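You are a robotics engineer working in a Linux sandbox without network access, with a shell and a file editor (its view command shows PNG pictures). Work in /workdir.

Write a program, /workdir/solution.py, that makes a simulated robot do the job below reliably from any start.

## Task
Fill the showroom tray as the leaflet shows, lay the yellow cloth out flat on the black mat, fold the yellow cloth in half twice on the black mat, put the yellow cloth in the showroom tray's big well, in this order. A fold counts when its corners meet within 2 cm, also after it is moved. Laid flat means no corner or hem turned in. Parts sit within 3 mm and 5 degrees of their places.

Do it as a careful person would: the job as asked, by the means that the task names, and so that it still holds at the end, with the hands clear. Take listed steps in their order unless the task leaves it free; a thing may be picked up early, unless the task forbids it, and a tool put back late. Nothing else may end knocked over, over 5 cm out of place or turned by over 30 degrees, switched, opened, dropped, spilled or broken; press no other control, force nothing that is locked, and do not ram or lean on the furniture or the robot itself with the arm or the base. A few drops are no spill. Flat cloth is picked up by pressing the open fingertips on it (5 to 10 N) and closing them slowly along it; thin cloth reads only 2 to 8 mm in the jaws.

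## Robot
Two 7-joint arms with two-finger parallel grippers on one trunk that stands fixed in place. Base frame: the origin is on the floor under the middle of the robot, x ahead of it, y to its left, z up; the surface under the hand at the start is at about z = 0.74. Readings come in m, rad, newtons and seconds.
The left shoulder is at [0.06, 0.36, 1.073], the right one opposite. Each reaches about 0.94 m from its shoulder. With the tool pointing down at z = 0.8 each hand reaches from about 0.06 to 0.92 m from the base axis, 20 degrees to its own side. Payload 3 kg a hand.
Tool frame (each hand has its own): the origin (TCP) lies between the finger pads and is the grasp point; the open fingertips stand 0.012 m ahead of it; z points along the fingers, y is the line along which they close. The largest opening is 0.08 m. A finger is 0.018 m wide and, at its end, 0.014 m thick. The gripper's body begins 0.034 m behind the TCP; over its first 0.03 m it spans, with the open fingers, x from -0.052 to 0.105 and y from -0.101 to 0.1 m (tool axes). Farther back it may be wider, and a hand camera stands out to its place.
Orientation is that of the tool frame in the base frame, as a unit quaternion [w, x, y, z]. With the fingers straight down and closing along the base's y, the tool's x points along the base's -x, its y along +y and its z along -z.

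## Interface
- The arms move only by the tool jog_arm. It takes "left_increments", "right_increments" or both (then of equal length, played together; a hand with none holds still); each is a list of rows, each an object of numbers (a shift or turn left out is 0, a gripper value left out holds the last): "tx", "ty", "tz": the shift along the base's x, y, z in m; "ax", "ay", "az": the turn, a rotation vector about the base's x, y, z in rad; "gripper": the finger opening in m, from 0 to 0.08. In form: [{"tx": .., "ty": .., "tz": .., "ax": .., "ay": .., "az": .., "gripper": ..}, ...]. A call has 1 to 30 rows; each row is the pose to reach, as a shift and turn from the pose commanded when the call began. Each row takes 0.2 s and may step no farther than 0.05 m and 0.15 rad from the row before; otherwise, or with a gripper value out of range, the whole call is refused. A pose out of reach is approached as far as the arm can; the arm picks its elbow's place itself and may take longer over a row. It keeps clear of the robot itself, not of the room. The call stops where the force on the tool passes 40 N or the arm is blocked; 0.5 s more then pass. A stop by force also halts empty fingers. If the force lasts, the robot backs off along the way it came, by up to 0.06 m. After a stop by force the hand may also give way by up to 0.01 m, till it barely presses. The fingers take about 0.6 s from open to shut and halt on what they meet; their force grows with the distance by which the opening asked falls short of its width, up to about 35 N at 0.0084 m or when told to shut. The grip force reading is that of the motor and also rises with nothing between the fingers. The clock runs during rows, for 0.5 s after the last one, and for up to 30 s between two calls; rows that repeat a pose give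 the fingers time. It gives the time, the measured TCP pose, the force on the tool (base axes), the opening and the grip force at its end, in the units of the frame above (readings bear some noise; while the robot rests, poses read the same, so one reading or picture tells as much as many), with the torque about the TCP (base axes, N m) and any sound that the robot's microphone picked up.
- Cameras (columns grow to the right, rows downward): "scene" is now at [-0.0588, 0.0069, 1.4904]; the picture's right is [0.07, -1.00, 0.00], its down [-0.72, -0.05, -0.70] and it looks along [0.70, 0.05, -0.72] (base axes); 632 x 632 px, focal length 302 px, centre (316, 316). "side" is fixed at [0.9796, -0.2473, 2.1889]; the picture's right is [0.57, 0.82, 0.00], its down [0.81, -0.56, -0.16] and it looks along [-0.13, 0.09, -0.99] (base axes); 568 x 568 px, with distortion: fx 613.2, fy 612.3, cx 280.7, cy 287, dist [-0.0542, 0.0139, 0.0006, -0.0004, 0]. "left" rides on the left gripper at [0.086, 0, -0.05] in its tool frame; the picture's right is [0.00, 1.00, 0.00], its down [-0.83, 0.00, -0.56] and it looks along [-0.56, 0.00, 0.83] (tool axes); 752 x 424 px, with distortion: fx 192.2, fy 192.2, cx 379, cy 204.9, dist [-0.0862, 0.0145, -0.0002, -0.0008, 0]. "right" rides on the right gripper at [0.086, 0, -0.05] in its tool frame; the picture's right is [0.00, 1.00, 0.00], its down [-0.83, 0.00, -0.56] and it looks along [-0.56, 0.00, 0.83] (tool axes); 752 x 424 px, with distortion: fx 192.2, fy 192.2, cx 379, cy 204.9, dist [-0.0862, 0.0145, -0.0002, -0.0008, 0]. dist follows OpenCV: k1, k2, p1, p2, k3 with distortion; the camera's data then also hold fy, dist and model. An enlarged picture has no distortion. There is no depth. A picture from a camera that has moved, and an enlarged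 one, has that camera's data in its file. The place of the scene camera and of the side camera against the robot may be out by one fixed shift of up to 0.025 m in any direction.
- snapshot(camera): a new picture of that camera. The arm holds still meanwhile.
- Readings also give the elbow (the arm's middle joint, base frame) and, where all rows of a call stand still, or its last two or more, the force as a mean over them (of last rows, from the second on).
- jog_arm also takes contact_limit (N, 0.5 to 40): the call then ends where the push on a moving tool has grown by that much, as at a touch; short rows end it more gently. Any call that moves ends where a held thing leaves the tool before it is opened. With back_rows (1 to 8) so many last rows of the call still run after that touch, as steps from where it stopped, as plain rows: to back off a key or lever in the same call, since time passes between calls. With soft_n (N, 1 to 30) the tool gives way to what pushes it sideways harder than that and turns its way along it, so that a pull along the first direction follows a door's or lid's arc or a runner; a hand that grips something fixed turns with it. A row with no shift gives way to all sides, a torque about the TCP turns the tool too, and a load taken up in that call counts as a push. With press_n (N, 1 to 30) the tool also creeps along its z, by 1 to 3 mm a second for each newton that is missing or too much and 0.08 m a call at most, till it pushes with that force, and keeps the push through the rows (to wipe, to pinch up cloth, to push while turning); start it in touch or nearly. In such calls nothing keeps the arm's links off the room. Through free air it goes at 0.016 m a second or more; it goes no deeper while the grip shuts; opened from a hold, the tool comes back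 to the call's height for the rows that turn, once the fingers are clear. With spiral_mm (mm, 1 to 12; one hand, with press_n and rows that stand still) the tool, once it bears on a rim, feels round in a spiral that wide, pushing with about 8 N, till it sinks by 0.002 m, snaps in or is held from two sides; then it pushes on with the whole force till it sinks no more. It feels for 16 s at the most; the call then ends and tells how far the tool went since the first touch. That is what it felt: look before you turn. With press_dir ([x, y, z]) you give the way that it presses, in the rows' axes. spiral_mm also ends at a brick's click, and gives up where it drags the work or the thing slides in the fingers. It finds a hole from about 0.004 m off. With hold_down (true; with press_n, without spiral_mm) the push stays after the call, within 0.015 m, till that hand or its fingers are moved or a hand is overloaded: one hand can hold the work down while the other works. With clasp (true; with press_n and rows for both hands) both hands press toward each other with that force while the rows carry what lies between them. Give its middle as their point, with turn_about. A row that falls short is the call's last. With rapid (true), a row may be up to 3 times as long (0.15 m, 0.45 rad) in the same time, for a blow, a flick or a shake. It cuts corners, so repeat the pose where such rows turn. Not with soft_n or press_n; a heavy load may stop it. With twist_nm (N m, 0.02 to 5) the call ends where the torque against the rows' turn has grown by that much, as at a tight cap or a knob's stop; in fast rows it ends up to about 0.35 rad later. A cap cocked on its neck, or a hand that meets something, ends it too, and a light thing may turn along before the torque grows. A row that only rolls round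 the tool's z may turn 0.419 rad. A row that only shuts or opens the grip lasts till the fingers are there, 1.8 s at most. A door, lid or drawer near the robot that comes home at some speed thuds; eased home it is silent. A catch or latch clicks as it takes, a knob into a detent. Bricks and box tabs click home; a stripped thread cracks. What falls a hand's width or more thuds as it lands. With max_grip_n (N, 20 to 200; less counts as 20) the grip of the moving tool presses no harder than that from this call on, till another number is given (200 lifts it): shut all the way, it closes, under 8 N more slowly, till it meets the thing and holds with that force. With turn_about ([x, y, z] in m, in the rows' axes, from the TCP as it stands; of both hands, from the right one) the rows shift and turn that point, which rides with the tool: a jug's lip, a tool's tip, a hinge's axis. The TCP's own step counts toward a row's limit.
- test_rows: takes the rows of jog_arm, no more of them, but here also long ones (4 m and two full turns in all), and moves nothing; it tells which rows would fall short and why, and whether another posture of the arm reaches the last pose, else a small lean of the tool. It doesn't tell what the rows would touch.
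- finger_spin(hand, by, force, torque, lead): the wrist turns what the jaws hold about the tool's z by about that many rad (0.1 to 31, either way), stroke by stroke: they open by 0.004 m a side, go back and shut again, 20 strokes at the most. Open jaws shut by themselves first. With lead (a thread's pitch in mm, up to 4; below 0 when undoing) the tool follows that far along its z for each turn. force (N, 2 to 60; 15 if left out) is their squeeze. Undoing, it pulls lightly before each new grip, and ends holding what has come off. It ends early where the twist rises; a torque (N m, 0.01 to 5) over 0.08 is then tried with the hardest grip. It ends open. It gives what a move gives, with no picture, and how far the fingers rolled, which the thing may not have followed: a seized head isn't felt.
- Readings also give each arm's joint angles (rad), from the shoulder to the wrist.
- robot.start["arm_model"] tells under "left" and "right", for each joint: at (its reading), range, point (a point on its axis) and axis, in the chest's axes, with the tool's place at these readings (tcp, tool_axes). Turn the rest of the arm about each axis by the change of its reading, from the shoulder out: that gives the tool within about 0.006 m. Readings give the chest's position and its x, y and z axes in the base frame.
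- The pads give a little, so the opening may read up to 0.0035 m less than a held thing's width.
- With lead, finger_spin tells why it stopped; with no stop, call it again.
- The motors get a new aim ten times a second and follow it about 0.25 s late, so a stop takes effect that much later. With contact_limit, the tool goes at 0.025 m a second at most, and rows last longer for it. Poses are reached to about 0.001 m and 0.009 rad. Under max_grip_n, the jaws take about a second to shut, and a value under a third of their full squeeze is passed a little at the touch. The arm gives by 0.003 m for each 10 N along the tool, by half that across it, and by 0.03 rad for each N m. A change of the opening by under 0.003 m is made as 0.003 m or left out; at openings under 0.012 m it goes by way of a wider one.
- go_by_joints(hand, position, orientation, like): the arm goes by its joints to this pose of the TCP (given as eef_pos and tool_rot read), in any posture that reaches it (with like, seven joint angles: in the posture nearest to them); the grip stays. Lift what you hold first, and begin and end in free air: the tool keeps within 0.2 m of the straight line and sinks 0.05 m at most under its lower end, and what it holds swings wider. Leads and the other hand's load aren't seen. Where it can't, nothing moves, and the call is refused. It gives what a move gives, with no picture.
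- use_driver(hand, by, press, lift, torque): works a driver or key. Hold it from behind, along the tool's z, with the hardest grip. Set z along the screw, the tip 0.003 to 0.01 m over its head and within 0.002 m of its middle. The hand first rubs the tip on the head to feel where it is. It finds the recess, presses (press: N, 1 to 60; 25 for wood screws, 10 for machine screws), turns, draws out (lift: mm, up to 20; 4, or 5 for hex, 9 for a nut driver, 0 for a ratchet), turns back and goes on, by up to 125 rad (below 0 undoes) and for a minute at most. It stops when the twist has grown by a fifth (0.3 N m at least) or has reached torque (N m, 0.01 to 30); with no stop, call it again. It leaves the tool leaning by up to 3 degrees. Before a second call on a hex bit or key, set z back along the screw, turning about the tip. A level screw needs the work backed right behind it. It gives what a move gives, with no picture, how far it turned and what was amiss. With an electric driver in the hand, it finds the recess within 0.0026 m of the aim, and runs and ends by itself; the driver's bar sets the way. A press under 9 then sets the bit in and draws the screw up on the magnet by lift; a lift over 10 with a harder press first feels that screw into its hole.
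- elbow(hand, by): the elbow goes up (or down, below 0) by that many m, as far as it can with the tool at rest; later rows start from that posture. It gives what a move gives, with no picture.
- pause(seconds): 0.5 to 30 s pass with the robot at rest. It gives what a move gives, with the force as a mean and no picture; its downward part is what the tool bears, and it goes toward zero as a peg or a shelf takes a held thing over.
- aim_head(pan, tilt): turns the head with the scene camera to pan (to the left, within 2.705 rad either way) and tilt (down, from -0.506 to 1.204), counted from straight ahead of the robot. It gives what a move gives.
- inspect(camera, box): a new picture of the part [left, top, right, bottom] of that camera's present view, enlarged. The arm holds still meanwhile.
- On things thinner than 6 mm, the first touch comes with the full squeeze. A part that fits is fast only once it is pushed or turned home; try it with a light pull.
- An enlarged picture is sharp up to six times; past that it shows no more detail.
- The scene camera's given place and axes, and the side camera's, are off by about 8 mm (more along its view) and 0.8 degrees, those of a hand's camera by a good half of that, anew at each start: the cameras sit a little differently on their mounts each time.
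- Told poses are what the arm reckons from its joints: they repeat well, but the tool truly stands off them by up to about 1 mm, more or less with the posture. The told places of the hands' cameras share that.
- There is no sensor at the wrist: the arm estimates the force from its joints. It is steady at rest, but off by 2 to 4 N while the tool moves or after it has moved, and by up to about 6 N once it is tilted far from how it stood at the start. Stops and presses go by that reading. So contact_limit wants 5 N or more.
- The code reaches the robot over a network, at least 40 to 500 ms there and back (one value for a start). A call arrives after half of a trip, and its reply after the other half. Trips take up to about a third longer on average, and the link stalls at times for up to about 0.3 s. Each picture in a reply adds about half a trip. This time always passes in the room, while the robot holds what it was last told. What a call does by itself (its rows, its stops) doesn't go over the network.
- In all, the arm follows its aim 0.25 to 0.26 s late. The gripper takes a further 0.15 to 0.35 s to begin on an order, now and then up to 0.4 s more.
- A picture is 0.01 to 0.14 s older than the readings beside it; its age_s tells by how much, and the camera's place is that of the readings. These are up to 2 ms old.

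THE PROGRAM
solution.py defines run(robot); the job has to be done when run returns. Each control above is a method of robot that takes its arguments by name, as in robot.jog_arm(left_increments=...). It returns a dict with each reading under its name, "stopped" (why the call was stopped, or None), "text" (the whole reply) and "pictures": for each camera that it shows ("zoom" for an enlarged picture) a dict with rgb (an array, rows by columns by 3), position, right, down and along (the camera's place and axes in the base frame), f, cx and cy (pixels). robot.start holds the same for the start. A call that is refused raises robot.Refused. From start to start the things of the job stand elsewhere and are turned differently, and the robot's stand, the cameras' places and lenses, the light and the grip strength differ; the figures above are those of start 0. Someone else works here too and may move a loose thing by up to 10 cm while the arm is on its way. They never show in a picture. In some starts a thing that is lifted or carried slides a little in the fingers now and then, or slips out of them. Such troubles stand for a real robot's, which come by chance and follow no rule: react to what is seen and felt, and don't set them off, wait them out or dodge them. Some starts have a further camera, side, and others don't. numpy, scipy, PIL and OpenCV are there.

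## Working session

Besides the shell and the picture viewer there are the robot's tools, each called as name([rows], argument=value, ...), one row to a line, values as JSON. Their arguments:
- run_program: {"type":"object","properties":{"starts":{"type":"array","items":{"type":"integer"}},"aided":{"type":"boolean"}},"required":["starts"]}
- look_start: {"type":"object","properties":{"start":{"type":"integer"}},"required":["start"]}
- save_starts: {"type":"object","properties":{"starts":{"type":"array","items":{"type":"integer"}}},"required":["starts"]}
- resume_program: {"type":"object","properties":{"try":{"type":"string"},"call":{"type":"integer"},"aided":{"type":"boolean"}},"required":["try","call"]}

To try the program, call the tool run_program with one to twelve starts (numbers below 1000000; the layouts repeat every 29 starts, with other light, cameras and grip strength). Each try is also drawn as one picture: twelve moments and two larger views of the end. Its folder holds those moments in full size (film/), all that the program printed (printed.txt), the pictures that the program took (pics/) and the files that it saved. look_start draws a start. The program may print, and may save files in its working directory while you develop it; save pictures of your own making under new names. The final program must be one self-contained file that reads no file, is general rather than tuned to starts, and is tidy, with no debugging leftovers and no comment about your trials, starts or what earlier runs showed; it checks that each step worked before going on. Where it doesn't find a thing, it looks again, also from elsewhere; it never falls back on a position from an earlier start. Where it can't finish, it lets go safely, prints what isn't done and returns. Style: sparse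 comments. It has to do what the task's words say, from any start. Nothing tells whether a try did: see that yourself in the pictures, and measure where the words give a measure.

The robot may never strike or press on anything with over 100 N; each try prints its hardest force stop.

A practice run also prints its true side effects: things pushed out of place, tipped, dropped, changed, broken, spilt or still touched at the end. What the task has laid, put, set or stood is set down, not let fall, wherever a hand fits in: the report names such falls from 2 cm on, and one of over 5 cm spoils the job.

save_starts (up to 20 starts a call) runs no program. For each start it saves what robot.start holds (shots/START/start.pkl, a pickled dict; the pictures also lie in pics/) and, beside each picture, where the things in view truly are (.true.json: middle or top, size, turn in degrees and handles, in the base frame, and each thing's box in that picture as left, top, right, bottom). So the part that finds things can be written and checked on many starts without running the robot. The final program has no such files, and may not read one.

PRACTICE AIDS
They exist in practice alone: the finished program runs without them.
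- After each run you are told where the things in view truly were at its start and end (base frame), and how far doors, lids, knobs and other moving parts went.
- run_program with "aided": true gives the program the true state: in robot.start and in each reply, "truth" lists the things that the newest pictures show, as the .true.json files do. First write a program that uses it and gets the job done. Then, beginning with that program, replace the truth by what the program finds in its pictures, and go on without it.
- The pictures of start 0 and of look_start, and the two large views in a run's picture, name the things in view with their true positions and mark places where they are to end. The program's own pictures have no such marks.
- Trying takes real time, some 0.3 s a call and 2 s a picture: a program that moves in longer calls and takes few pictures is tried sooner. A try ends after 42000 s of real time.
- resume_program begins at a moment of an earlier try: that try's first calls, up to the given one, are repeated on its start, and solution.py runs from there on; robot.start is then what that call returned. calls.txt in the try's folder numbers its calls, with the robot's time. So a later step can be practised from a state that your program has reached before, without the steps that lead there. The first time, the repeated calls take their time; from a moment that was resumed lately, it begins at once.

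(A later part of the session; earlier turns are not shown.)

```bash
cd /workdir && cat dev/dbg.py dev/hooks.py dev/res.py; for f in c12 c13 c14 c15 c16 c17 c18 c19 c20; do echo "--- $f"; cat dev/$f.py; done
```

```text
# ---- practice helpers
import pickle
np.set_printoptions(precision=4, suppress=True, linewidth=170)
def truth(reply, name):
    return [t for t in reply.get('truth', []) if name in t['name']]
def say(tag, arm):
    print(tag, arm.rig.last['time_s'], arm.pos, np.round(arm.angles, 2), 'F', arm.read('ft_force'), 'w', arm.width, arm.rig.last['stopped'])
class Spy:
    """Keeps the newest truth."""
    def __init__(s, robot):
        s._r = robot; s.cloth = None; s.things = []; s.t = 0
        s._see(robot.start)
    def _see(s, r):
        if isinstance(r, dict) and r.get('time_s'): s.t = r['time_s']
        if isinstance(r, dict) and r.get('truth') and r.get('pictures'):
            s.things = r['truth']
            c = truth(r, 'cloth')
            if c: s.cloth = c[0]
    def __getattr__(s, k):
        v = getattr(s._r, k)
        if k in ('start', 'Refused'): return v
        def f(**kw):
            r = v(**kw); s._see(r)
            if k in ('jog_arm', 'go_by_joints', 'elbow'):
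                ex = [l for l in r['text'].split('\n') if not l.startswith(('left_', 'right_', 'time_s', 'chest', 'head pan', 'left joints allow', 'right joints allow', 'stops so far', 'hardest press'))]
                if ex: print('   [%s]' % r['time_s'], ' | '.join(ex)[:300])
            return r
        return f
    def own(s): return np.array(s.cloth['own_corners'])
    def tell(s, tag): print(tag, s.cloth['own_corners'], s.cloth['lies_open'], s.cloth['top_z'])
def pack_view(v, things=None):
    d = {k: x for k, x in vars(v).items() if k not in ('camera', 'tints', 'rgb', 'hidden')}
    d['png'] = cv2.imencode('.png', v.rgb)[1]; d['name'] = v.camera.name; d['mount'] = v.camera.mount.copy(); d['gain'] = v.camera.gain.copy(); d['things'] = things
    return d

VIEWS = []; SPY = []
def _hook(name):
    plain = getattr(Camera, name)
    def f(self, *a, **k):
        v = plain(self, *a, **k)
        import inspect as _i
        VIEWS.append((_i.stack()[1].function + '/' + _i.stack()[2].function + '@%.0f' % SPY[0].t, pack_view(v, SPY[0].things)))
        return v
    setattr(Camera, name, f)
_hook('snap'); _hook('zoom')
def true_of(part):
    c = [t for t in SPY[0].things if t['name'].endswith(part.kind.name) and (part.colour not in ORDER or t['name'].startswith(part.colour))]
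    return min(c, key=lambda t: norm(np.array(t['centre']) - part.pos)) if c else None
def vs(part):
    t = true_of(part)
    if not t: return 'no truth s%.2f' % part.support
    return 'err %s yaw %.0f tilt %.0f/%s s%.2f' % (np.round((part.pos - t['centre']) * 1000, 1), 0 if part.kind.round else math.degrees(wrap(part.yaw - math.radians(t['yaw']))), math.degrees(math.acos(min(1, part.rot[2, 2]))), t.get('tilt'), part.support)
def note(tag, *a):
    t = '%.0f' % SPY[0].t
    if tag == 'move':
        m = a[0]
        print(t, 'MOVE', m.arm.name, m.part, m.part.pos[:2], 'yaw %.1f' % m.hands[0][1][3], 'pitch', m.hands[0][1][4], m.hands[1][1][4], '->', m.hands[1][1][:4])
    elif tag == 'in hand':
        print(t, '  hand: shift', np.round((a[1].pos - a[0].pos) @ a[2].rot * 1000, 1), vs(a[1]), 'w', a[2].width, 'TRUE slide', true_of(a[0]) and np.round((true_of(a[0])['centre'] - a[0].pos) * 1000))
    elif tag == 'tray':
        w = [x for x in SPY[0].things if 'well' in x['name']]
        print(t, '  TRAY seen-old', np.round((a[0].pos - a[1].pos) * 1000, 1), 'yaw', round(a[0].yaw, 4), round(a[1].yaw, 4), 's%.2f' % a[0].support, 'seen-true', w and np.round((a[0].pos - w[0]['top']) * 1000, 1))
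    elif tag == 'check':
        print(t, '  check', a[0], np.round(np.array(mismatch(*a)) * [1000, 57], 1), vs(a[0]))
    elif tag == 'set down':
        tr = true_of(a[0])
        print(t, '  down:', np.round(np.array(a[2]) * [1000, 57], 1), vs(a[0]), 'true-goal', tr and np.round((tr['centre'] - a[1].pos) * 1000, 1), tr and tr['yaw'])
    else:
        print(t, ' ', tag, *a)
def guarded(robot, job):
    import sys, traceback
    robot = Spy(robot); SPY.append(robot); out = sys.stdout; sys.stdout = open('log.txt', 'w', buffering=1); end = 'ok'
    try:
        end = job(robot)
    except Exception as e:
        traceback.print_exc(file=sys.stdout); end = repr(e)[:200]
    sys.stdout = out; print(end)
    pickle.dump(VIEWS, open('views.pkl', 'wb'))
SHOTS = []
def shot(tag, room, c=None):
    c = room.mat.pos * [1, 0.5, 1] + [0, 0, 0.08] if c is None else c
    v = room.rig.head.zoom(cube(c, [0.2, 0.3, 0.14])); im = v.rgb[..., ::-1].copy()
    cv2.putText(im, '%s %.0f' % (tag, SPY[0].t), (5, 30), 0, 1.0, (0, 0, 255), 2); SHOTS.append(im); sheet()
    print('%.0f' % SPY[0].t, tag, np.round(SPY[0].own() * 1000).astype(int).tolist(), SPY[0].cloth['lies_open'], 'w', [a.width for a in room.rig.arms])
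def top(tag, o, v=None):
    v = v or LAST[0]; c = o.middle; g = mesh(c - 0.22, c + 0.22, 0.0007)[::-1, ::-1]
    im = sample(v.rgb, v.project(np.dstack([g, np.full(g.shape[:2], 0.744)])))[..., ::-1].copy()
    f = lambda p: (int((c[1] + 0.22 - p[1]) / 0.0007), int((c[0] + 0.22 - p[0]) / 0.0007))
    for t in o.tips: cv2.line(im, f(t.pos), f(t.pos - 0.015 * t.inward), (0, 0, 255), 2); cv2.putText(im, '%.0f' % (t.merit * 10), f(t.pos - 0.025 * t.inward), 0, 0.7, (0, 0, 255), 2)
    for k, p in enumerate(SPY[0].own()): cv2.circle(im, f(p), 7, (255, 0, 0), 2)
    cv2.putText(im, '%s %.0f%%' % (tag, 100 * o.area / 0.0729), (5, 30), 0, 1.0, (0, 0, 255), 2); SHOTS.append(im); sheet()
LAST = [None]
_oi = Outline.__init__
def _oi2(self, view, *a, **k): LAST[0] = view; _oi(self, view, *a, **k)
Outline.__init__ = _oi2
def sheet(w=380, cols=4):
    ims = []
    for i in SHOTS:
        k = w / max(i.shape[:2]); i = cv2.resize(i, None, fx=k, fy=k, interpolation=cv2.INTER_AREA)[:w, :w]
        ims.append(cv2.copyMakeBorder(i, 0, w - i.shape[0], 0, w - i.shape[1], 0))
    ims += [0 * ims[0]] * (-len(ims) % cols)
    cv2.imwrite('sheet.png', np.vstack([np.hstack(ims[k:k + cols]) for k in range(0, len(ims), cols)]))

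def resumed(robot, base):
    """A Room for a resumed try, from the truth and the mounts that the base try found."""
    import os
    first = pickle.load(open('/workdir/shots/%d/start.pkl' % (base % 29), 'rb')) if False else None
    for k, v in BASES[base]['start'].items(): robot.start.setdefault(k, v)
    robot.start.setdefault('pictures', {})
    rig = Rig(robot); room = Room(rig); B = BASES[base]
    for arm in rig.arms:
        j = arm.read('joint angles'); want = arm.azimuth(arm.pos) + arm.side * (j[6] + math.pi)
        arm.angles[0] = want + wrap(arm.angles[0] - want)
    for cam in (rig.head, rig.left.camera, rig.right.camera):
        cam.mount, cam.gain = map(np.array, B['cams'][cam.name])
    well = np.array(B['well']); room.tray = Thing(tray_kind([]), None, well); room.mat = Thing(MAT, None, well + [0.092, 0.575, -0.006])
    room.leaflet = np.array(B['leaflet'][0]), np.array(B['leaflet'][1])
    room.parts = [Thing(PACK, 'red', well, 0)]
    room.parts = [g for step in Filler(room).steps for g in step]
    for p in room.parts: p.placed = p
    return room
--- c12

def job(robot):
    room = resumed(robot, 75); rig = room.rig; L, R = rig.arms; H = Hands(room); H.where = np.array([0.68, 0.08])
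    slide(H, L, (0.66, 0.12), [(-0.12, 0, 0)], [0, 1], w=0.08)
    H.where = np.array([0.6, 0.08]); o = both('over', H); print(gaps4()); peek('edge', H, L, (0.52, 0.15), 1.9, 0.08)
    slide(H, L, (0.66, 0.1), [(0.17, 0, 0)], [0, 1], w=0.08)
    H.where = np.array([0.72, 0.08]); o = both('back', H); print(gaps4())
    slide(H, L, o.middle + [0, 0.05], [(0, 0.11, 0)], [1, 0], w=0.08)
    H.where = o.middle + [0, 0.11]; o = both('left', H); print(gaps4())
    slide(H, L, o.middle, [(0, 0, 0.5), (0, 0, 1.0), (0, 0, 1.57)], [0, 1], w=0.08)
    o = both('turn', H); print(gaps4())
def run(robot): guarded(robot, job)
--- c13

def job(robot):
    room = resumed(robot, 75); rig = room.rig; L, R = rig.arms; H = Hands(room); H.where = np.array([0.71, 0.19])
    o = H.look(); room.park(L)
    o = fold1(H, o, 0.6, 0.17); peek('fold', H, L, (0.67, 0.3), 1.7, 0.08)
    o = fold2(H, o); peek('fold', H, L, H.where, 1.7, 0.08); peek('fold', H, L, H.where, 3.0, 0.08)
def run(robot): guarded(robot, job)
--- c14

def job(robot):
    room = resumed(robot, 75); rig = room.rig; L, R = rig.arms; H = Hands(room); H.where = np.array([0.66, 0.17])
    probe(H, L, 'FL edge 10', (0.716, 0.297), [0, 1], 0.05, 10)
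    probe(H, L, 'FR omega 15', (0.716, 0.068), [0, 1], 0.04, 15)
    probe(H, L, 'mid open 10 wide', (0.72, 0.17), [0, 1], 0.07, 10, 0.003)
    probe(H, L, 'mid fold 7', (0.6, 0.17), [0, 1], 0.04, 7)
    o = both('end', H)
def run(robot): guarded(robot, job)
--- c15

def job(robot):
    room = resumed(robot, 75); rig = room.rig; L, R = rig.arms; H = Hands(room); H.where = np.array([0.66, 0.17])
    doze(H, L, (0.71, 0.312), [0, 1], 0.035, 0.055, 0.05); show(H, L, 'left .05', 0.025); H.unpinch([L], 0.05)
    doze(H, L, (0.71, 0.033), [0, -1], 0.03, 0.05, 0.2); show(H, L, 'right .2', 0.025); H.unpinch([L], 0.05)
    doze(H, L, (0.59, 0.17), [-1, 0], 0.03, 0.05, 0.06); show(H, L, 'fold .06', 0.025); H.unpinch([L], 0.05)
    doze(H, L, (0.729, 0.17), [1, 0], 0.03, 0.05, 0.1); show(H, L, 'open .1', 0.025)
def run(robot): guarded(robot, job)
--- c16

def job(robot):
    room = resumed(robot, 75); rig = room.rig; L, R = rig.arms; H = Hands(room); H.where = np.array([0.71, 0.09])
    o = H.look(); room.park(L)
    o = fold1(H, o, 0.6, 0.085, off=0.005)
    c = SPY[0].own()[:, :2]; far = c[np.argsort(-c[:, 0])[:2]].mean(0); print('far', far)
    peek('open', H, L, far, 0.7, 0.05)
    toe_pinch(H, L, far - [0.003, 0], math.pi, 0.3, 0.045); show(H, L, 'toe', 0.04); shot('toe', room); H.unpinch([L], 0.05)
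    room.park(L)
    probe(H, R, 'table', (0.715, c[:, 1].min() + 0.033), [0, 1], 0.04, 7)
    both('end', H)
def run(robot): guarded(robot, job)
--- c17

def job(robot):
    room = resumed(robot, 75); rig = room.rig; L, R = rig.arms; H = Hands(room)
    print(L.pose, R.pose)
    print(rig.go({L: [np.array([0.7, 0.4, 0.95, 0, 0, 0])], R: [np.array([0.56, -0.1, 0.95, 0, 0.4, 0])]}))
    first = True
    for x, y in ((0.56, 0.3), (0.56, 0.12), (0.61, 0.2), (0.61, 0.1)):
        for pr, pl in ((0.5, -0.3), (0.8, -0.3), (1.0, -0.3), (0.8, 0.0), (0.8, 0.3)):
            a = toe(R, np.array([x, y]), 0, pr, H); b = toe(L, np.array([x + 0.13, y]), 0, pl, H)
            sh = lambda p, dy, dz: p + [0, dy, dz, 0, 0, 0]
            r = trial(rig, {R: [sh(a, -0.15, 0.05), sh(a, 0, 0.04), a, sh(a, 0, 0.16), sh(a, -0.13, 0)], L: [sh(b, 0, 0.05), sh(b, 0, 0.04), b, sh(b, 0, 0.16), sh(b, -0.13, 0)]})
            if first: print({k: v for k, v in r.items() if k != 'text'}); first = False
            print(x, y, pr, pl, np.round([R.slack(a), L.slack(b)], 3), r['text'][:330].replace('\n', ' | '))
    shot('x', room)
def run(robot): guarded(robot, job)
--- c18

def job(robot):
    room = resumed(robot, 75); rig = room.rig; L, R = rig.arms; H = Hands(room); H.where = np.array([0.71, 0.19])
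    o = H.look(); room.park(L); c = SPY[0].own()[:, :2]
    o = foldA(H, np.array([0.716 + 0.004, 0.326]), np.array([0.708 + 0.004, 0.056]), 0.58, 0.19)
    c = SPY[0].own()[:, :2]; far = c[np.argsort(-c[:, 0])[:2]].mean(0); cc, u, v = rect(o); print('far', far, cc, u, v)
    far[1] = c[:, 1].mean()
    o = foldB(H, np.array([(cc - u / 2)[0] + 0.008, far[1]]), far - [0.003, 0], 0.05)
    peek('fold', H, L, H.where, 1.2, 0.08); peek('fold', H, L, H.where, 3.0, 0.08)
def run(robot): guarded(robot, job)
--- c19

def job(robot):
    room = resumed(robot, 75); rig = room.rig; L, R = rig.arms; H = Hands(room); H.where = np.array([0.64, 0.19])
    far = np.array([0.707, 0.19])
    peel(H, L, far - [0.012, 0], 0, [-0.013, 0])
    o = foldB(H, np.array([0.575, 0.19]), far - [0.003, 0], 0.05)
    peek('fold', H, L, H.where, 1.2, 0.08); peek('fold', H, L, H.where, 3.0, 0.08)
def run(robot): guarded(robot, job)
--- c20

def job(robot):
    room = resumed(robot, 75); rig = room.rig; L, R = rig.arms; H = Hands(room); H.where = np.array([0.64, 0.11])
    L.go(np.r_[room.berth(L), L.angles[0], 0, 0])
    toe_pinch(H, R, np.array([0.571, 0.043]) + 0.01, math.pi / 4, 0.3, 0.06, 5); show(H, R, 'corner', 0.02)
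    stow(H)
def run(robot): guarded(robot, job)
```

```bash
cd /workdir && cat src/d_tray.py
```

```text
# ---------------------------------------------------------------- filling the tray

PITCHES = np.array([0, 0.2, 0.35, 0.5, 0.65, 0.8])
IN_HAND = np.array([0.003, 0.0003, 0.003, 0.005, 0.01, 0.005])
FEELERS = 0.001 * np.array([(0, 0), (2.2, 0), (-2.2, 0), (0, 1.8), (0, -1.8), (4.4, 0), (-4.4, 0)])


def turns_of(kind):
    return np.arange(24) * math.pi / 12 if kind.round else np.arange(4) * math.pi / 2


def span(kind, turn):
    """Width between the jaws when the hand is turned by this against the thing."""
    core = kind.half[:2] - kind.radius
    return 0.019 if kind is BOTTLE else round(2 * (kind.radius + core @ np.abs(along(turn))[::-1]), 4)


def hold_poses(arm, kind, pos, yaw):
    """Hand poses for an upright thing, by turn and pitch; low things are held clear of the pockets' rims."""
    turn, pitch = np.meshgrid(turns_of(kind), PITCHES, indexing='ij')
    if kind.tall:
        ahead, rise = 0 * pitch, kind.half[2] - (0.012 if kind is PACK else 0.007) + 0 * pitch
    else:
        ahead = 0.006 * pitch * np.cos(pitch) - TIP * np.sin(pitch)
        rise = kind.rim + 0.0008 - kind.half[2] + 0.009 * np.sin(pitch) + TIP * np.cos(pitch)
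    yaw = yaw + turn
    return arm.unwrap(np.stack([pos[0] + ahead * np.cos(yaw), pos[1] + ahead * np.sin(yaw), pos[2] + rise,
                                yaw, pitch, 0 * yaw], -1))


def mismatch(part, goal):
    """Distance and turn of a part against its place."""
    period = {PACK: math.pi, WATCH: 2 * math.pi}.get(part.kind, 1e-9)
    return norm(part.pos - goal.pos), abs(wrap(part.yaw - goal.yaw, period))


def failures(failed, arm, poses):
    """How often this arm has already failed at about these poses."""
    return sum(np.linalg.norm((poses - pose) * [1, 1, 1, 0.03, 0.03, 0], axis=-1) < 0.012
               for other, pose in failed if other is arm)


class Holds:
    """The ways in which a hand may hold a part at one place: their merits, and the loose parts in their way."""

    def __init__(self, room, arm, part, place, skew, margin, failed):
        self.arm, self.part, self.place, self.skew = arm, part, place, skew
        self.poses = poses = hold_poses(arm, part.kind, place.pos, place.yaw + skew)
        self.openings = np.array([span(part.kind, turn + skew) + margin for turn in turns_of(part.kind)])
        gaps = {}
        for opening in set(self.openings):
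            rows = self.openings == opening
            for owner, gap in room.gaps(arm, poses[rows], opening, [p for p in room.parts if p is not part]).items():
                gaps.setdefault(owner, np.zeros(poses.shape[:2]))[rows] = gap.reshape(-1, len(PITCHES))
        slack = np.minimum(arm.slack(poses), arm.slack(raised(poses, 0.09)))
        slack[np.linalg.norm(poses[..., :2] - room.berth(room.rig.other(arm))[:2], axis=-1) < 0.26] = -1
        blocked = np.array([gap <= 0.002 for gap in gaps.values()])
        loose = np.array([owner is not None and not owner.placed for owner in gaps])
        nearest = np.where(blocked, 0.008, list(gaps.values())).min(0, initial=0.008)
        merit = nearest + 0.3 * np.minimum(slack, 0.03) - 0.006 * PITCHES
        merit -= 0.4 * failures(failed, arm, poses)
        self.merit = np.where((slack > 0.004) & ~blocked[~loose].any(0), merit, -np.inf)
        self.owners, self.blocked = [owner for owner, free in zip(gaps, loose) if free], np.moveaxis(blocked[loose], 0, -1)

    def ways(self, put=None):
        """The best hold for each set of blockers, best first; with put, holds that serve at both places."""
        merit, blocked = self.merit[:, None], self.blocked[:, None]
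        if put:
            index = np.arange(len(merit))
            alike = (index[:, None] - index) % {PACK: 2, WATCH: 4}.get(self.part.kind, 1) == 0
            swing = np.abs(self.poses[:, None, :, 3] - put.poses[..., 3])
            merit = np.where(alike[..., None], merit + put.merit - 0.001 * swing, -np.inf)
            blocked = blocked | put.blocked
        merit, ways = merit - blocked.sum(-1), {}
        for i, j, p in zip(*np.unravel_index(np.argsort(-merit, axis=None)[:np.isfinite(merit).sum()], merit.shape)):
            crowd = tuple(itertools.compress(self.owners, blocked[i, j, p]))
            if crowd not in ways:
                hands = [(self.arm, holds.poses[k, p], holds.openings[k]) for holds, k in ((self, i), (put, j)) if holds]
                width = span(self.part.kind, turns_of(self.part.kind)[i])
                ways[crowd] = Move(merit[i, j, p], crowd, hands, self.arm, self.part, width, self.skew, put and put.place)
            if not crowd:
                break
        return list(ways.values())

    def free(self, put=None):
        return next((move for move in self.ways(put) if not move.crowd), None)


Move = collections.namedtuple('Move', 'merit crowd hands arm part width skew goal')


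class Filler:
    def __init__(self, room):
        self.room, self.rig = room, room.rig
        tray = room.tray

        def place(kind, colour, xy):
            return Thing(kind, colour, tray.world(at(xy, kind.half[2])), tray.yaw - math.pi / 2)

        self.steps = [[place(CHARGER, 'blue', ring) for ring in RINGS[:4]],
                      [place(WATCH, colour, POCKETS[colour]) for colour in ORDER],
                      [place(PACK, colour, SLOTS[colour]) for colour in ORDER],
                      [place(BOTTLE, 'sky', RINGS[4])]]
        self.yard = cv2.convexHull(np.array([part.pos[:2] for part in room.parts], np.float32))
        self.failed, self.checked = [], None

    # -- planning

    def final(self, place):
        return any(place in step for step in self.steps)

    def holds(self, arm, part, place=None, skew=0):
        return Holds(self.room, arm, part, place or part, skew, 0.006 if self.final(place) else 0.011, self.failed)

    def grips(self, part):
        """The holds of both hands; askew to the part's sides only where no square one reaches it."""
        for size in (0, 0.2, 0.4, 0.6) * (not part.fallen):
            found = [self.holds(arm, part, skew=skew) for arm in self.rig.arms[::-1] for skew in {size, -size}]
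            found = [holds for holds in found if np.isfinite(holds.merit).any()]
            if found or part.kind.round:
                return found
        return []

    def spots(self, part):
        """Free places, the best first: the big well for tall parts, else roomy ones on the table."""
        room, height = self.room, part.kind.half[2]
        low, high = self.yard.min((0, 1)), self.yard.max((0, 1))
        spots = [at(xy, room.table + height) for xy in
                 itertools.product(np.arange(low[0], high[0], 0.02), np.arange(low[1], high[1], 0.02))
                 if cv2.pointPolygonTest(self.yard, tuple(map(float, xy)), True) > 0.01 and room.off_mat(xy) > 0.005]
        spots += list(room.tray.world(lattice((-0.055, 0), (-0.055, 0, 0.055), [height])))
        others = [other for other in room.parts if other is not part]

        def merit(spot):
            far = [(norm((other.pos - spot)[:2]), other) for other in others]
            if min(d for d, _ in far) < 0.048 or norm(spot - part.pos) < 0.005:
                return -1
            clash = [d for d, other in far if not other.placed and other.kind.tall != part.kind.tall]
            return min(clash + [0.14]) + 0.3 * min(0.08, *(d for d, _ in far)) - 0.03 * norm(spot - part.pos) + \
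                0.2 * (part.kind.tall and self.in_well(spot))

        return sorted((spot for spot in spots if merit(spot) > 0), key=merit, reverse=True)

    def in_well(self, pos):
        return np.abs((pos - self.room.tray.pos) @ self.room.tray.rot)[:2].max() < 0.085

    def aside(self, part, put=None, spared=()):
        """A move to a free spot, clear of the spared hand poses, from which the right hand gets the part (to put)."""
        right = self.rig.right
        yaws = [0.0] if part.kind.round else np.arange(0, math.pi * (1 + (part.kind is WATCH)), math.pi / 6)
        for take in self.grips(part):
            moves, tried = [], set()
            for rank, spot in enumerate(self.spots(part) if take.free() else []):
                for place in (Thing(part.kind, part.colour, spot, yaw) for yaw in yaws):
                    if any(self.room.gaps(hand, pose, opening, [place])[place][0] < 0.006
                           for hand, pose, opening in spared):
                        continue
                    move = take.free(self.holds(take.arm, part, place, take.skew))
                    then = move and next(iter(self.holds(right, part, place).ways(put)), None)
                    if then and not (put and then.crowd):
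                        moves.append(move._replace(merit=move.merit + max(then.merit, -0.01) - 0.0002 * rank))
                        tried.add(rank)
                if len(tried) >= (1 if self.in_well(spot) else 5):
                    break
            if moves:
                return max(moves, key=lambda move: move.merit)
        return None

    def clear(self, move, spared=(), depth=0):
        """A move that takes away one of the parts that block this one."""
        spared = [*spared, *move.hands]
        found = next(filter(None, (self.aside(blocker, spared=spared) for blocker in move.crowd)), None)
        if found or depth > 1:
            return found
        ways = [way for blocker in move.crowd for take in self.grips(blocker) for way in take.ways()
                if way.crowd and move.part not in way.crowd]
        ways = sorted(ways, key=lambda way: -way.merit)[:3]
        return next(filter(None, (self.clear(way, spared, depth + 1) for way in ways)), None)

    def raising(self, part):
        """A move that stands a fallen part up; else one that lays it handier, or clears the way to it."""
        room, kind, top = self.room, part.kind, part.rot[:, 2]
        width = span(kind, QUARTER * (abs(part.rot[2, 0]) < 0.7))
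        grip = at(part.pos + top * (kind.half[2] - 0.01), max(part.pos[2], room.floor(part.pos[:2]) + 0.017))
        others, spots, blocked = [other for other in room.parts if other is not part], self.spots(part), []
        holds = [(0, -0.35, QUARTER), (0, -0.2, QUARTER)] + [(flip, p, 0) for p in (0, 0.3, 0.55) for flip in (math.pi, 0)]
        for (flip, pitch, rise), arm in itertools.product(holds, self.rig.arms[::-1]):
            start, opening = arm.unwrap(np.r_[grip, heading(top) + flip, pitch, 0]), width + 0.011
            gaps = room.gaps(arm, start, opening, others)
            crowd = tuple(other for other in others if gaps[other][0] < 0.002)
            if min(arm.slack([start, raised(start, 0.09)])) < 0.004 or gaps[None][0] < 0.001 or \
                    failures(self.failed, arm, start) > 1:
                continue
            move = Move(0, crowd, [(arm, start, opening)], arm, part, width, 0, None)
            blocked += [move] * bool(crowd)
            for spot, turn in itertools.product(spots * (not crowd), (0, 0.5, -0.3, 1.0)):
                yaw = arm.azimuth(spot) + arm.side * turn + (0 if rise else math.pi - flip)
                swing = tool_rot([yaw, pitch + rise, 0]) @ tool_rot(start[3:]).T
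                goal = Thing(kind, part.colour, spot).rest(swing @ part.rot, room.floor(spot[:2]))
                end = arm.unwrap(np.r_[goal.pos + swing @ (grip - part.pos), yaw, pitch + rise, 0])
                roomy = rise or not self.in_well(spot) and all(norm(other.pos - spot) > 0.075 for other in others)
                if roomy and arm.slack(end) > 0.03 and not failures(self.failed, arm, end) and \
                        room.gap(arm, end, opening, others)[0] > 0.003:
                    move = move._replace(hands=[move.hands[0], (arm, end, opening)], goal=goal)
                    if self.carriage(move, start):
                        return move
        return next(filter(None, map(self.clear, blocked)), None)

    def plan(self, goals):
        right, options = self.rig.right, []
        for part in self.room.parts:
            goal = next((goal for goal in goals if (goal.kind, goal.colour) == (part.kind, part.colour)), None)
            if goal and not part.placed and not part.fallen and (part.button_known or part.kind is not WATCH):
                put = self.holds(right, part, goal)
                options += [(way.merit, way, None) for way in self.holds(right, part).ways(put)]
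                options += [(way.merit - 1.1 - 0.3 * (way.arm is not right), way, put) for take in self.grips(part)
                            for way in take.ways()]
                options += [(way.merit - 3, way, None) for way in put.ways() if way.crowd]
        for _, way, put in sorted(options, key=lambda option: -option[0])[:25]:
            move = self.clear(way) if way.crowd else self.aside(way.part, put) if put else way
            if move:
                return move
        moves = (self.aside(part) for part in self.room.parts
                 if part.kind.tall and not part.placed and not self.in_well(part.pos))
        return next((move for move in moves if move and self.in_well(move.goal.pos)), None)

    # -- looking

    def close_view(self, arm, part):
        return arm.camera.zoom(part.world(cube([0, 0, 0], part.kind.half + 0.012)))

    def read_button(self, watch):
        """Turn the watch head's frame so that its button is on the +x side."""
        room, arm = self.room, self.rig.right
        room.park(self.rig.left)
        sights = sorted(((side, swing) for side in (0, math.pi) for swing in (0, 0.5, -0.5)),
                        key=lambda s: abs(s[1]) + 0.5 * math.cos(watch.yaw + sum(s) - arm.azimuth(watch.pos)))
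        for side, swing in sights:
            eye = watch.pos + at(0.15 * along(watch.yaw + side + swing), 0.17)
            line = np.linspace(watch.pos, eye, 40)[:20]
            if any(box_gap((line - part.pos) @ part.rot, -part.kind.half, part.kind.half).min() < 0.01
                   for part in room.parts if part.kind.tall):
                continue
            if not room.aim(arm, watch.pos, [eye]):
                continue
            view, seen = self.close_view(arm, watch), copy.copy(watch)
            others = [part for part in room.parts if part is not watch]
            fit([seen], [view], others, reaches=(0.005, 0.003, 0.002, 0.001, 0.001))
            if seen.support < 0.4:
                return False
            side = button_side(view, seen, others)
            if side:
                watch.rot, watch.button_known = seen.rot @ rot_z(math.pi * (side < 0)), True
                return True
        return True

    def strays(self, arm):
        """The loose parts that the hand's camera should show, but that are no longer where they were."""
        room, view, gone = self.room, arm.camera.snap(), []
        for part in room.parts:
            others = [other for other in room.parts if other is not part]
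            pixels = view.project(part.world(part.kind.skin))
            if part.placed or norm(part.pos - view.eye) > 0.3 or not view.sees(pixels, 5).all() or \
                    sample(hidden_mask(view, part, others), pixels).mean() > 0.25:
                continue
            for close in (False, True):
                seen = copy.copy(part)
                fit([seen], [self.close_view(arm, part) if close else view], others, reaches=(0.004, 0.002, 0.001))
                if seen.support > 0.2 and norm(seen.pos - part.pos) < 0.006:
                    break
            else:
                gone.append(part)
        return gone

    def refind(self, parts):
        room = self.room
        room.parts = [part for part in room.parts if part not in parts]
        missing = room.survey([(part.kind, part.colour) for part in parts], [part.pos[:2] for part in parts])
        if missing:
            raise Trouble('not found: ' + ', '.join(str(Thing(kind, colour, UP)) for kind, colour in missing))

    # -- moving

    def carriage(self, move, start):
        """The lowest free way for the part, held at this pose, to its goal."""
        room, part, load = self.room, move.part, copy.copy(move.part)
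        rot = tool_rot(start[3:])
        load.pos, load.rot = (part.pos - start[:3]) @ rot, rot.T @ part.rot
        _, end, opening = move.hands[1]
        heights = room.table + end[2] - room.floor(move.goal.pos[:2]) + np.array([0.02, 0.028, 0.037, 0.048, 0.07, 0.1])
        return room.route(move.arm, start, end, heights, opening, [other for other in room.parts if other is not part], load)

    def take(self, move):
        """Grip the part; tell the way to its goal if that worked."""
        room, arm, part = self.room, move.arm, move.part
        _, pose, opening = move.hands[0]
        way = self.carriage(move, pose)
        if not way or not room.travel(arm, level(pose, room.table + 0.105), opening):
            note('no way', bool(way))
            self.failed += [(arm, pose), (arm, move.hands[1][1])][:2 - bool(way)]
            return None
        gone = [] if self.checked is part else self.strays(arm)
        before, others = copy.copy(part), [other for other in room.parts if other is not part]
        fit([part], [self.close_view(arm, part)], others, reaches=(0.006, 0.004, 0.002, 0.001, 0.001))
        self.checked = part if gone else None
        if part.support < 0.35 or gone:
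            note('gone', *gone, part.support)
            self.refind(set(gone) | ({part} if part.support < 0.35 else set()))
            return None
        turn = part.rot @ before.rot.T
        if norm(part.pos - before.pos) > 0.003 or abs(heading(turn[:, 0])) > 0.1:
            note('moved', part.pos - before.pos)
            return None
        pose = np.r_[part.pos + turn @ (pose[:3] - before.pos), pose[3] + heading(turn[:, 0]), pose[4:]]
        if arm.go(level(pose, arm.pos[2] - 0.004), pose, speed=0.05, contact_limit=8):
            arm.grip(0.0, rows=1, max_grip_n=25)
            if move.width - 0.005 < arm.width < opening - 0.008:
                return [level(pose, way[0][2]), *way[1:]]
            note('bad grip', arm.width)
        self.let_go(arm, opening)
        self.failed.append((arm, pose))
        self.refind([part])
        return None

    def let_go(self, arm, opening):
        arm.grip(opening, rows=3)
        for _ in range(3):
            if arm.go(raised(arm.pose, 0.02), level(arm.pose, max(self.room.table + 0.115, arm.pos[2] + 0.03)), speed=0.12):
                break

    def lower(self, arm, part, goal):
        """Bring the held part down into its place; tell how often it met a rim first, or None if it stays on it."""
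        seen, pose = copy.copy(part), arm.pose
        fit([seen], [self.close_view(arm, part)], play=IN_HAND, frame=arm.rot,
            reaches=(0.008, 0.006, 0.004, 0.002, 0.001, 0.001))
        note('in hand', part, seen, arm)
        slide = (seen.pos - part.pos) * (seen.support > 0.35)
        slide = slide * ramp(np.array([norm(slide[:2])] * 2 + [abs(slide[2])]), 0.0012, 0.0025)
        offset = (part.pos + slide - arm.pos) @ arm.rot * [1, 0, 1]
        for misses, feeler in enumerate(FEELERS if self.final(goal) else FEELERS[:1]):
            pose[:3] = goal.pos - tool_rot(pose[3:]) @ offset + rot_z(pose[3]) @ at(feeler, 0)
            above = raised(pose, part.kind.rim + 0.003)
            if misses:
                arm.go(level(arm.pose, max(arm.pos[2] + 0.002, above[2])), speed=0.03)
            if arm.go(level(pose, max(arm.pos[2] - 0.003, above[2])), above, speed=0.05, contact_limit=8):
                arm.go(pose, speed=0.012, contact_limit=6)
            note('lowered', part, arm.pos - pose[:3], arm.read('ft_force'))
            if arm.lost or arm.pos[2] - pose[2] < 0.55 * part.kind.rim or not self.final(goal):
                return misses
        return None

    def carry(self, arm, part, way):
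        """Take the held part along this way; tell whether it got there."""
        width, offset, turn = arm.width, (part.pos - arm.pos) @ arm.rot, arm.rot.T @ part.rot
        arrived = arm.go(way[0], speed=0.05) and arm.go(*way[1:], speed=0.06 if part.kind.tall else 0.11)
        part.pos, part.rot, part.sunk = arm.pos + arm.rot @ offset, arm.rot @ turn, 0.0
        if not arrived and not arm.lost and arm.width > width - 0.005:
            arm.go(raised(arm.pose, self.room.table + part.kind.half[2] - part.pos[2]), speed=0.03, contact_limit=7)
        return arrived and arm.width > width - 0.005

    def follow_tray(self, measured=None):
        riders = [part for part in self.room.parts if part is not measured and self.room.off_tray(part.pos[:2]) < 0]
        self.room.follow_tray(riders + [goal for step in self.steps for goal in step])

    def make(self, move):
        room, arm, part, goal = self.room, move.arm, move.part, move.goal
        way = self.take(move)
        if not way:
            return
        origin, opening, misses = copy.copy(part), max(arm.width + 0.008, move.hands[1][2]), None
        for place, stops in ((goal, way), (origin, way[::-1])):
            if not self.carry(arm, part, stops):
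                note('carry failed', part, arm.width, self.rig.last['stopped'])
                self.failed += [(arm, move.hands[1][1])] * (not arm.lost)
                self.let_go(arm, move.hands[0][2])
                self.refind([part])
                return
            before = arm.pos
            misses = self.lower(arm, part, place)
            if misses is not None:
                break
            part.pos = part.pos + arm.pos - before
        self.let_go(arm, opening)
        part.pos, part.rot = place.pos.copy(), place.rot @ rot_z(move.skew / 2)
        part.sunk = (room.tray.pos[2] + part.kind.rim + 0.001) * self.final(place)
        fit([part], [self.close_view(arm, part)], room.parts, reaches=(0.006, 0.005, 0.003, 0.002, 0.001, 0.001))
        note('set down', part, place, mismatch(part, place))
        if self.final(goal) and (misses or mismatch(part, goal)[0] > 0.002):
            self.follow_tray(part)
        off, turned = mismatch(part, goal)
        if part.support < 0.3:
            self.refind([part])
        elif self.final(goal) and off < 0.0027 and turned < 0.075:
            part.placed = goal

    def unseated(self):
        """The placed parts that a look from above no longer shows in their places."""
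        room, gone = self.room, []
        self.follow_tray()
        views = [view for spot in ((0.17, -0.04), (0, -0.12))
                 for view in room.look_down(self.rig.right, room.tray.world(at(spot, 0))[:2], 0.14, 0.26)]
        for part in room.parts:
            seen = copy.copy(part)
            fit([seen], views, [other for other in room.parts if other is not part], reaches=(0.004, 0.002, 0.001))
            note('check', seen, part.placed)
            if seen.support < 0.25 or mismatch(seen, part.placed)[0] > 0.004:
                gone.append(part)
        return gone

    def next_move(self, goals):
        fallen = [part for part in self.room.parts if part.fallen]
        if fallen:
            move = next(filter(None, map(self.raising, fallen)), None) or self.plan(goals)
        elif goals[0].kind is WATCH:
            watches = [part for part in self.room.parts if part.kind is WATCH and not part.placed]
            if not any(watch.button_known for watch in watches):
                lost = [watch for watch in watches if not self.read_button(watch)]
                if lost:
                    return self.refind(lost)
            move = self.plan(goals) or self.aside(watches[0])
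        else:
            move = self.plan(goals)
        if move is None:
            raise Trouble(f'no way to get at the {goals[0]}')
        return move

    def fill(self):
        for _ in range(40):
            filled = [part.placed for part in self.room.parts]
            goals = next(filter(None, ([goal for goal in step if goal not in filled] for step in self.steps)), None)
            if not goals:
                gone = self.unseated()
                if not gone:
                    return
                self.refind(gone)
                continue
            move = self.next_move(goals)
            if move:
                self.room.park(self.rig.other(move.arm))
                note('move', move)
                self.make(move)
        raise Trouble('the tray is not filled')
```

```bash
cd /workdir && sed -n 1,175p src/b_see.py; grep -n "^def \|^class \|^[A-Z_, ]* = " src/b_see.py | sed -n 1,80p
```

```text
# ---------------------------------------------------------------- colours

# hue, hue tolerance, and the saturations over which a pixel comes to count
COLOURS = {'red': (0, 11, 0.2, 0.5), 'orange': (25, 12, 0.2, 0.55), 'yellow': (50, 13, 0.2, 0.5),
           'green': (130, 35, 0.14, 0.42), 'purple': (272, 24, 0.18, 0.45),
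           'blue': (216, 33, 0.03, 0.14), 'sky': (203, 33, 0.03, 0.14)}


def ramp(v, low, high):
    return np.clip((v - low) / (high - low), 0, 1)


def balance(view):
    """Take the camera's colour cast from the bright, nearly grey parts of a wide picture."""
    rgb = cv2.blur(view.rgb, (5, 5))[::3, ::3].reshape(-1, 3).astype(float)
    top = rgb.max(1)
    grey = rgb[(np.ptp(rgb, axis=1) < 0.22 * top) & (top < 250)]
    grey = grey[grey.sum(1) >= np.percentile(grey.sum(1), 60)]
    view.camera.gain = 1 / np.median(grey / grey.mean(1, keepdims=True), axis=0)


def tint(view, colour):
    """How plainly each pixel shows that colour, from 0 to 1."""
    if 'hsv' not in view.tints:
        rgb = cv2.GaussianBlur(view.rgb.astype(np.float32), (0, 0), 0.6) * (view.camera.gain / 255)
        view.tints['hsv'] = cv2.split(cv2.cvtColor(rgb.astype(np.float32), cv2.COLOR_RGB2HSV))
    if colour not in view.tints:
        h, s, v = view.tints['hsv']
        if colour == 'dark':
            plain = -0.6 * np.log(v + 0.03)
        else:
            hue, spread, low, high = COLOURS[colour]
            near = ramp(np.abs(wrap(h - hue, 360)), 1.3 * spread, 0.7 * spread)
            pale = colour in ('blue', 'sky')
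            plain = ramp(near * s * v, low, high) if pale else near * ramp(s, low, high) * ramp(v, 0.07, 0.16)
        view.tints[colour] = plain.astype(np.float32)
    return view.tints[colour]


def sample(image, pixels):
    pixels = np.asarray(pixels, np.float32)
    flat = pixels.reshape(-1, pixels.shape[-2], 2)
    values = cv2.remap(image, flat[..., 0], flat[..., 1], cv2.INTER_LINEAR, borderMode=cv2.BORDER_REPLICATE)
    return values.reshape(pixels.shape[:-1] + image.shape[2:])


# ---------------------------------------------------------------- shapes

def outline(hx, hy, radius):
    turns = np.linspace(0, math.pi / 2, 9 if radius else 1)
    return np.array([np.array([hx - radius, hy - radius]) * sign + radius * along(t + k * math.pi / 2)
                     for k, sign in enumerate(((1, 1), (-1, 1), (-1, -1), (1, -1))) for t in turns])


def solid(hx, hy, radius, levels, centre=(0, 0)):
    """Corner points of a convex solid, from its outline and (height, inset) pairs."""
    return np.array([at(p + centre, z) for z, inset in levels
                     for p in outline(hx - inset, hy - inset, max(radius - inset, 0))])


def rim_distance(xy, half, radius):
    """Signed distance from a rounded rectangle about the origin."""
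    q = np.abs(xy) - (np.asarray(half)[:2] - radius)
    return np.linalg.norm(np.maximum(q, 0), axis=-1) + np.minimum(q.max(-1), 0) - radius


def skin(half, radius):
    """Points over the surface of an upright prism."""
    loop = outline(half[0], half[1], radius)
    loop = np.r_[loop, loop[:1]]
    run = np.r_[0, np.cumsum(np.linalg.norm(np.diff(loop, axis=0), axis=1))]
    steps = np.r_[np.arange(0, run[-1], 0.005), run[:-1] if not radius else []]
    rim = np.stack([np.interp(steps, run, loop[:, k]) for k in range(2)], -1)
    levels = np.linspace(-half[2], half[2], 2 + int(half[2] / 0.008))
    return np.array([at(p, z) for z in levels for p in rim] + [at(p, half[2]) for p in np.r_[rim[::3] / 2, [[0, 0]]]])


class Kind:
    """Its edges are outlines of coloured areas: (corner points, colour, side of the colour, what covers them)."""

    def __init__(self, name, half, radius, bodies, edges):
        self.name, self.half, self.radius = name, np.array(half), radius
        self.bodies, self.edges = bodies, edges
        self.round, self.tall = radius == half[0], half[2] > 0.01
        self.rim = min(0.8 * half[2], 0.014)
        self.skin = skin(half, radius)


def disc(radius, levels):
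    return solid(radius, radius, radius, levels)


PACK_BODY = solid(0.019, 0.011, 0.0018, [(-0.032, 0.001), (-0.031, 0), (0.031, 0), (0.032, 0.001)])
WATCH_BODY = solid(0.0159, 0.0189, 0.0075, [(-0.0055, 0.0005), (-0.005, 0), (0.004, 0), (0.0055, 0.001)])
WATCH_FACE = solid(0.0139, 0.0169, 0.0055, [(0.0055, 0)])
CHARGER_BODY = disc(0.0168, [(-0.0065, 0.0005), (-0.006, 0), (0.006, 0), (0.0065, 0.0005)])
CHARGER_DOT = disc(0.0044, [(0.0065, 0)])
BOTTLE_FOOT = disc(0.0139, [(-0.04, 0.001), (-0.039, 0), (-0.026, 0)])
BOTTLE_LABEL = disc(0.0142, [(-0.026, 0), (0.003, 0)])
BOTTLE_SHOULDER = disc(0.0139, [(0.003, 0), (0.012, 0), (0.015, 0.002), (0.018, 0.006)])
BOTTLE_CAP = disc(0.0095, [(0.018, 0), (0.038, 0), (0.04, 0.002)])

PACK = Kind('strap pack', (0.019, 0.011, 0.032), 0, [PACK_BODY], [(PACK_BODY, None, 1, [])])
WATCH = Kind('watch head', (0.016, 0.019, 0.0055), 0.0075, [WATCH_BODY],
             [(WATCH_BODY, None, 1, []), (WATCH_FACE, None, -1, [])])
CHARGER = Kind('charger', (0.017, 0.017, 0.0065), 0.017, [CHARGER_BODY],
               [(CHARGER_BODY, None, 1, []), (CHARGER_DOT, None, -1, [])])
BOTTLE = Kind('bottle', (0.014, 0.014, 0.04), 0.014, [np.r_[BOTTLE_FOOT, BOTTLE_SHOULDER], BOTTLE_CAP],
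              [(BOTTLE_FOOT, None, 1, [BOTTLE_LABEL, BOTTLE_SHOULDER]), (BOTTLE_SHOULDER, None, 1, [BOTTLE_CAP])])

SIXTHS, QUARTER = np.arange(12) * math.pi / 6, math.pi / 2
# how a tall part may rest: its tip, its yaws, and where along it the colour is seen
POSTURES = {PACK: [(tip, SIXTHS[:6], 0) for tip in ((0, 0, 0), (QUARTER, 0, 0), (0, QUARTER, 0))],
            BOTTLE: [((0, 0, 0), [0], 0)] + [((QUARTER, 0, 0), SIXTHS, z) for z in (-0.012, 0.004, -0.026)]}

# The tray's frame has its origin on the floor of the big well, with the rings ahead.
ORDER = ('red', 'orange', 'purple', 'green')
POCKETS = {colour: np.array([0.132, -0.133 + 0.062 * k]) for k, colour in enumerate(ORDER)}
SLOTS = {colour: np.array([0.068 - 0.044 * k, -0.1355]) for k, colour in enumerate(ORDER)}
RINGS = [np.array([0.21, 0.06 - 0.05 * k]) for k in range(5)]
TRAY_FLOOR, PLATE_MIDDLE, PLATE_HALF = 0.008, np.array([0.0815, -0.04]), (0.1685, 0.128)
FLOORS = {colour: (solid(0.015, 0.012, 0, [(0, 0)], POCKETS[colour]), colour, 1, []) for colour in ORDER}
PLATE = (solid(*PLATE_HALF, 0, [(-TRAY_FLOOR, 0), (0, 0)], PLATE_MIDDLE), 'dark', 1,
         [solid(0.092, 0.094, 0, [(-TRAY_FLOOR, 0), (0.022, 0)])])
MAT = Kind('mat', (0.18, 0.18, 0), 0, [], [(solid(0.18, 0.18, 0, [(0, 0)]), 'dark', 1, [])])


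def tray_kind(edges):
    return Kind('tray', (*PLATE_HALF, 0), 0, [], list(edges))


class Thing:
    def __init__(self, kind, colour, pos, yaw=0.0):
        self.kind, self.colour = kind, colour
        self.pos, self.rot = np.array(pos, float), rot_z(yaw)
        self.support = self.sunk = 0.0
        self.placed = self.button_known = False

    def __str__(self):
        return f'{self.colour} {self.kind.name}' if self.colour in ORDER else self.kind.name

    @property
    def yaw(self):
        return heading(self.rot[:, 0])

    @property
    def fallen(self):
        return self.rot[2, 2] < 0.7

    def rest(self, rot, floor):
        """Turn the thing and put it on a floor of this height."""
        self.rot = rot
        self.pos[2] = floor - (self.kind.bodies[0] @ rot[2]).min()
        return self

    def world(self, points):
        return self.pos + np.asarray(points) @ self.rot.T


def finger(opening, side):
    inner = opening / 2
    return np.array([[x * half, side * (inner + y), z] for x in (-1, 1) for z, half, near, far in
                     ((TIP, 0.009, 0, 0.014), (-0.008, 0.0105, 0, 0.018), (-0.034, 0.0105, 0.004, 0.028))
                     for y in (near, far)])


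PALM = cube([-0.009, 0, -0.08], [0.043, 0.101, 0.046])
LENS = cube([0.068, 0, -0.06], [0.037, 0.028, 0.026])


def paint(mask, view, points, grow=0):
    hull = cv2.convexHull(np.clip(view.project(points), -4000, 4000).round().astype(np.int32))
    cv2.fillConvexPoly(mask, hull, 1)
6:COLOURS = {'red': (0, 11, 0.2, 0.5), 'orange': (25, 12, 0.2, 0.55), 'yellow': (50, 13, 0.2, 0.5),
11:def ramp(v, low, high):
15:def balance(view):
24:def tint(view, colour):
42:def sample(image, pixels):
51:def outline(hx, hy, radius):
57:def solid(hx, hy, radius, levels, centre=(0, 0)):
63:def rim_distance(xy, half, radius):
69:def skin(half, radius):
80:class Kind:
91:def disc(radius, levels):
95:PACK_BODY = solid(0.019, 0.011, 0.0018, [(-0.032, 0.001), (-0.031, 0), (0.031, 0), (0.032, 0.001)])
96:WATCH_BODY = solid(0.0159, 0.0189, 0.0075, [(-0.0055, 0.0005), (-0.005, 0), (0.004, 0), (0.0055, 0.001)])
97:WATCH_FACE = solid(0.0139, 0.0169, 0.0055, [(0.0055, 0)])
98:CHARGER_BODY = disc(0.0168, [(-0.0065, 0.0005), (-0.006, 0), (0.006, 0), (0.0065, 0.0005)])
99:CHARGER_DOT = disc(0.0044, [(0.0065, 0)])
100:BOTTLE_FOOT = disc(0.0139, [(-0.04, 0.001), (-0.039, 0), (-0.026, 0)])
101:BOTTLE_LABEL = disc(0.0142, [(-0.026, 0), (0.003, 0)])
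102:BOTTLE_SHOULDER = disc(0.0139, [(0.003, 0), (0.012, 0), (0.015, 0.002), (0.018, 0.006)])
103:BOTTLE_CAP = disc(0.0095, [(0.018, 0), (0.038, 0), (0.04, 0.002)])
105:PACK = Kind('strap pack', (0.019, 0.011, 0.032), 0, [PACK_BODY], [(PACK_BODY, None, 1, [])])
106:WATCH = Kind('watch head', (0.016, 0.019, 0.0055), 0.0075, [WATCH_BODY],
108:CHARGER = Kind('charger', (0.017, 0.017, 0.0065), 0.017, [CHARGER_BODY],
110:BOTTLE = Kind('bottle', (0.014, 0.014, 0.04), 0.014, [np.r_[BOTTLE_FOOT, BOTTLE_SHOULDER], BOTTLE_CAP],
113:SIXTHS, QUARTER = np.arange(12) * math.pi / 6, math.pi / 2
115:POSTURES = {PACK: [(tip, SIXTHS[:6], 0) for tip in ((0, 0, 0), (QUARTER, 0, 0), (0, QUARTER, 0))],
119:ORDER = ('red', 'orange', 'purple', 'green')
120:POCKETS = {colour: np.array([0.132, -0.133 + 0.062 * k]) for k, colour in enumerate(ORDER)}
121:SLOTS = {colour: np.array([0.068 - 0.044 * k, -0.1355]) for k, colour in enumerate(ORDER)}
122:RINGS = [np.array([0.21, 0.06 - 0.05 * k]) for k in range(5)]
123:TRAY_FLOOR, PLATE_MIDDLE, PLATE_HALF = 0.008, np.array([0.0815, -0.04]), (0.1685, 0.128)
124:FLOORS = {colour: (solid(0.015, 0.012, 0, [(0, 0)], POCKETS[colour]), colour, 1, []) for colour in ORDER}
125:PLATE = (solid(*PLATE_HALF, 0, [(-TRAY_FLOOR, 0), (0, 0)], PLATE_MIDDLE), 'dark', 1,
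127:MAT = Kind('mat', (0.18, 0.18, 0), 0, [], [(solid(0.18, 0.18, 0, [(0, 0)]), 'dark', 1, [])])
130:def tray_kind(edges):
134:class Thing:
162:def finger(opening, side):
169:PALM = cube([-0.009, 0, -0.08], [0.043, 0.101, 0.046])
170:LENS = cube([0.068, 0, -0.06], [0.037, 0.028, 0.026])
173:def paint(mask, view, points, grow=0):
180:def hand_mask(view):
198:def hidden_mask(view, thing, others):
210:def find_edges(view, thing, others, reach):
250:ON_TABLE = np.array([0.02, 0.02, 3e-5, 1e-4, 1e-4, 0.3])
251:UPRIGHT = np.array([0.02, 0.02, 0.01, 1e-4, 1e-4, 0.3])
252:FIXED = np.full(6, 1e-4)
255:def fit(things, views, others=(), play=ON_TABLE, frame=np.eye(3), cameras=(), reaches=(0.005, 0.003, 0.002, 0.001)):
297:def find_tray(view, table, kind):
317:def mesh(low, high, cell):
321:def find_mat(views, tray, table):
334:def find_parts(kind, colour, views, floor, box, others=(), count=1):
385:def label_up(views, pack):
397:def calibrate(camera, views, parts, floor):
410:def button_side(view, watch, others):
423:def find_leaflet(views, tray, table):
```

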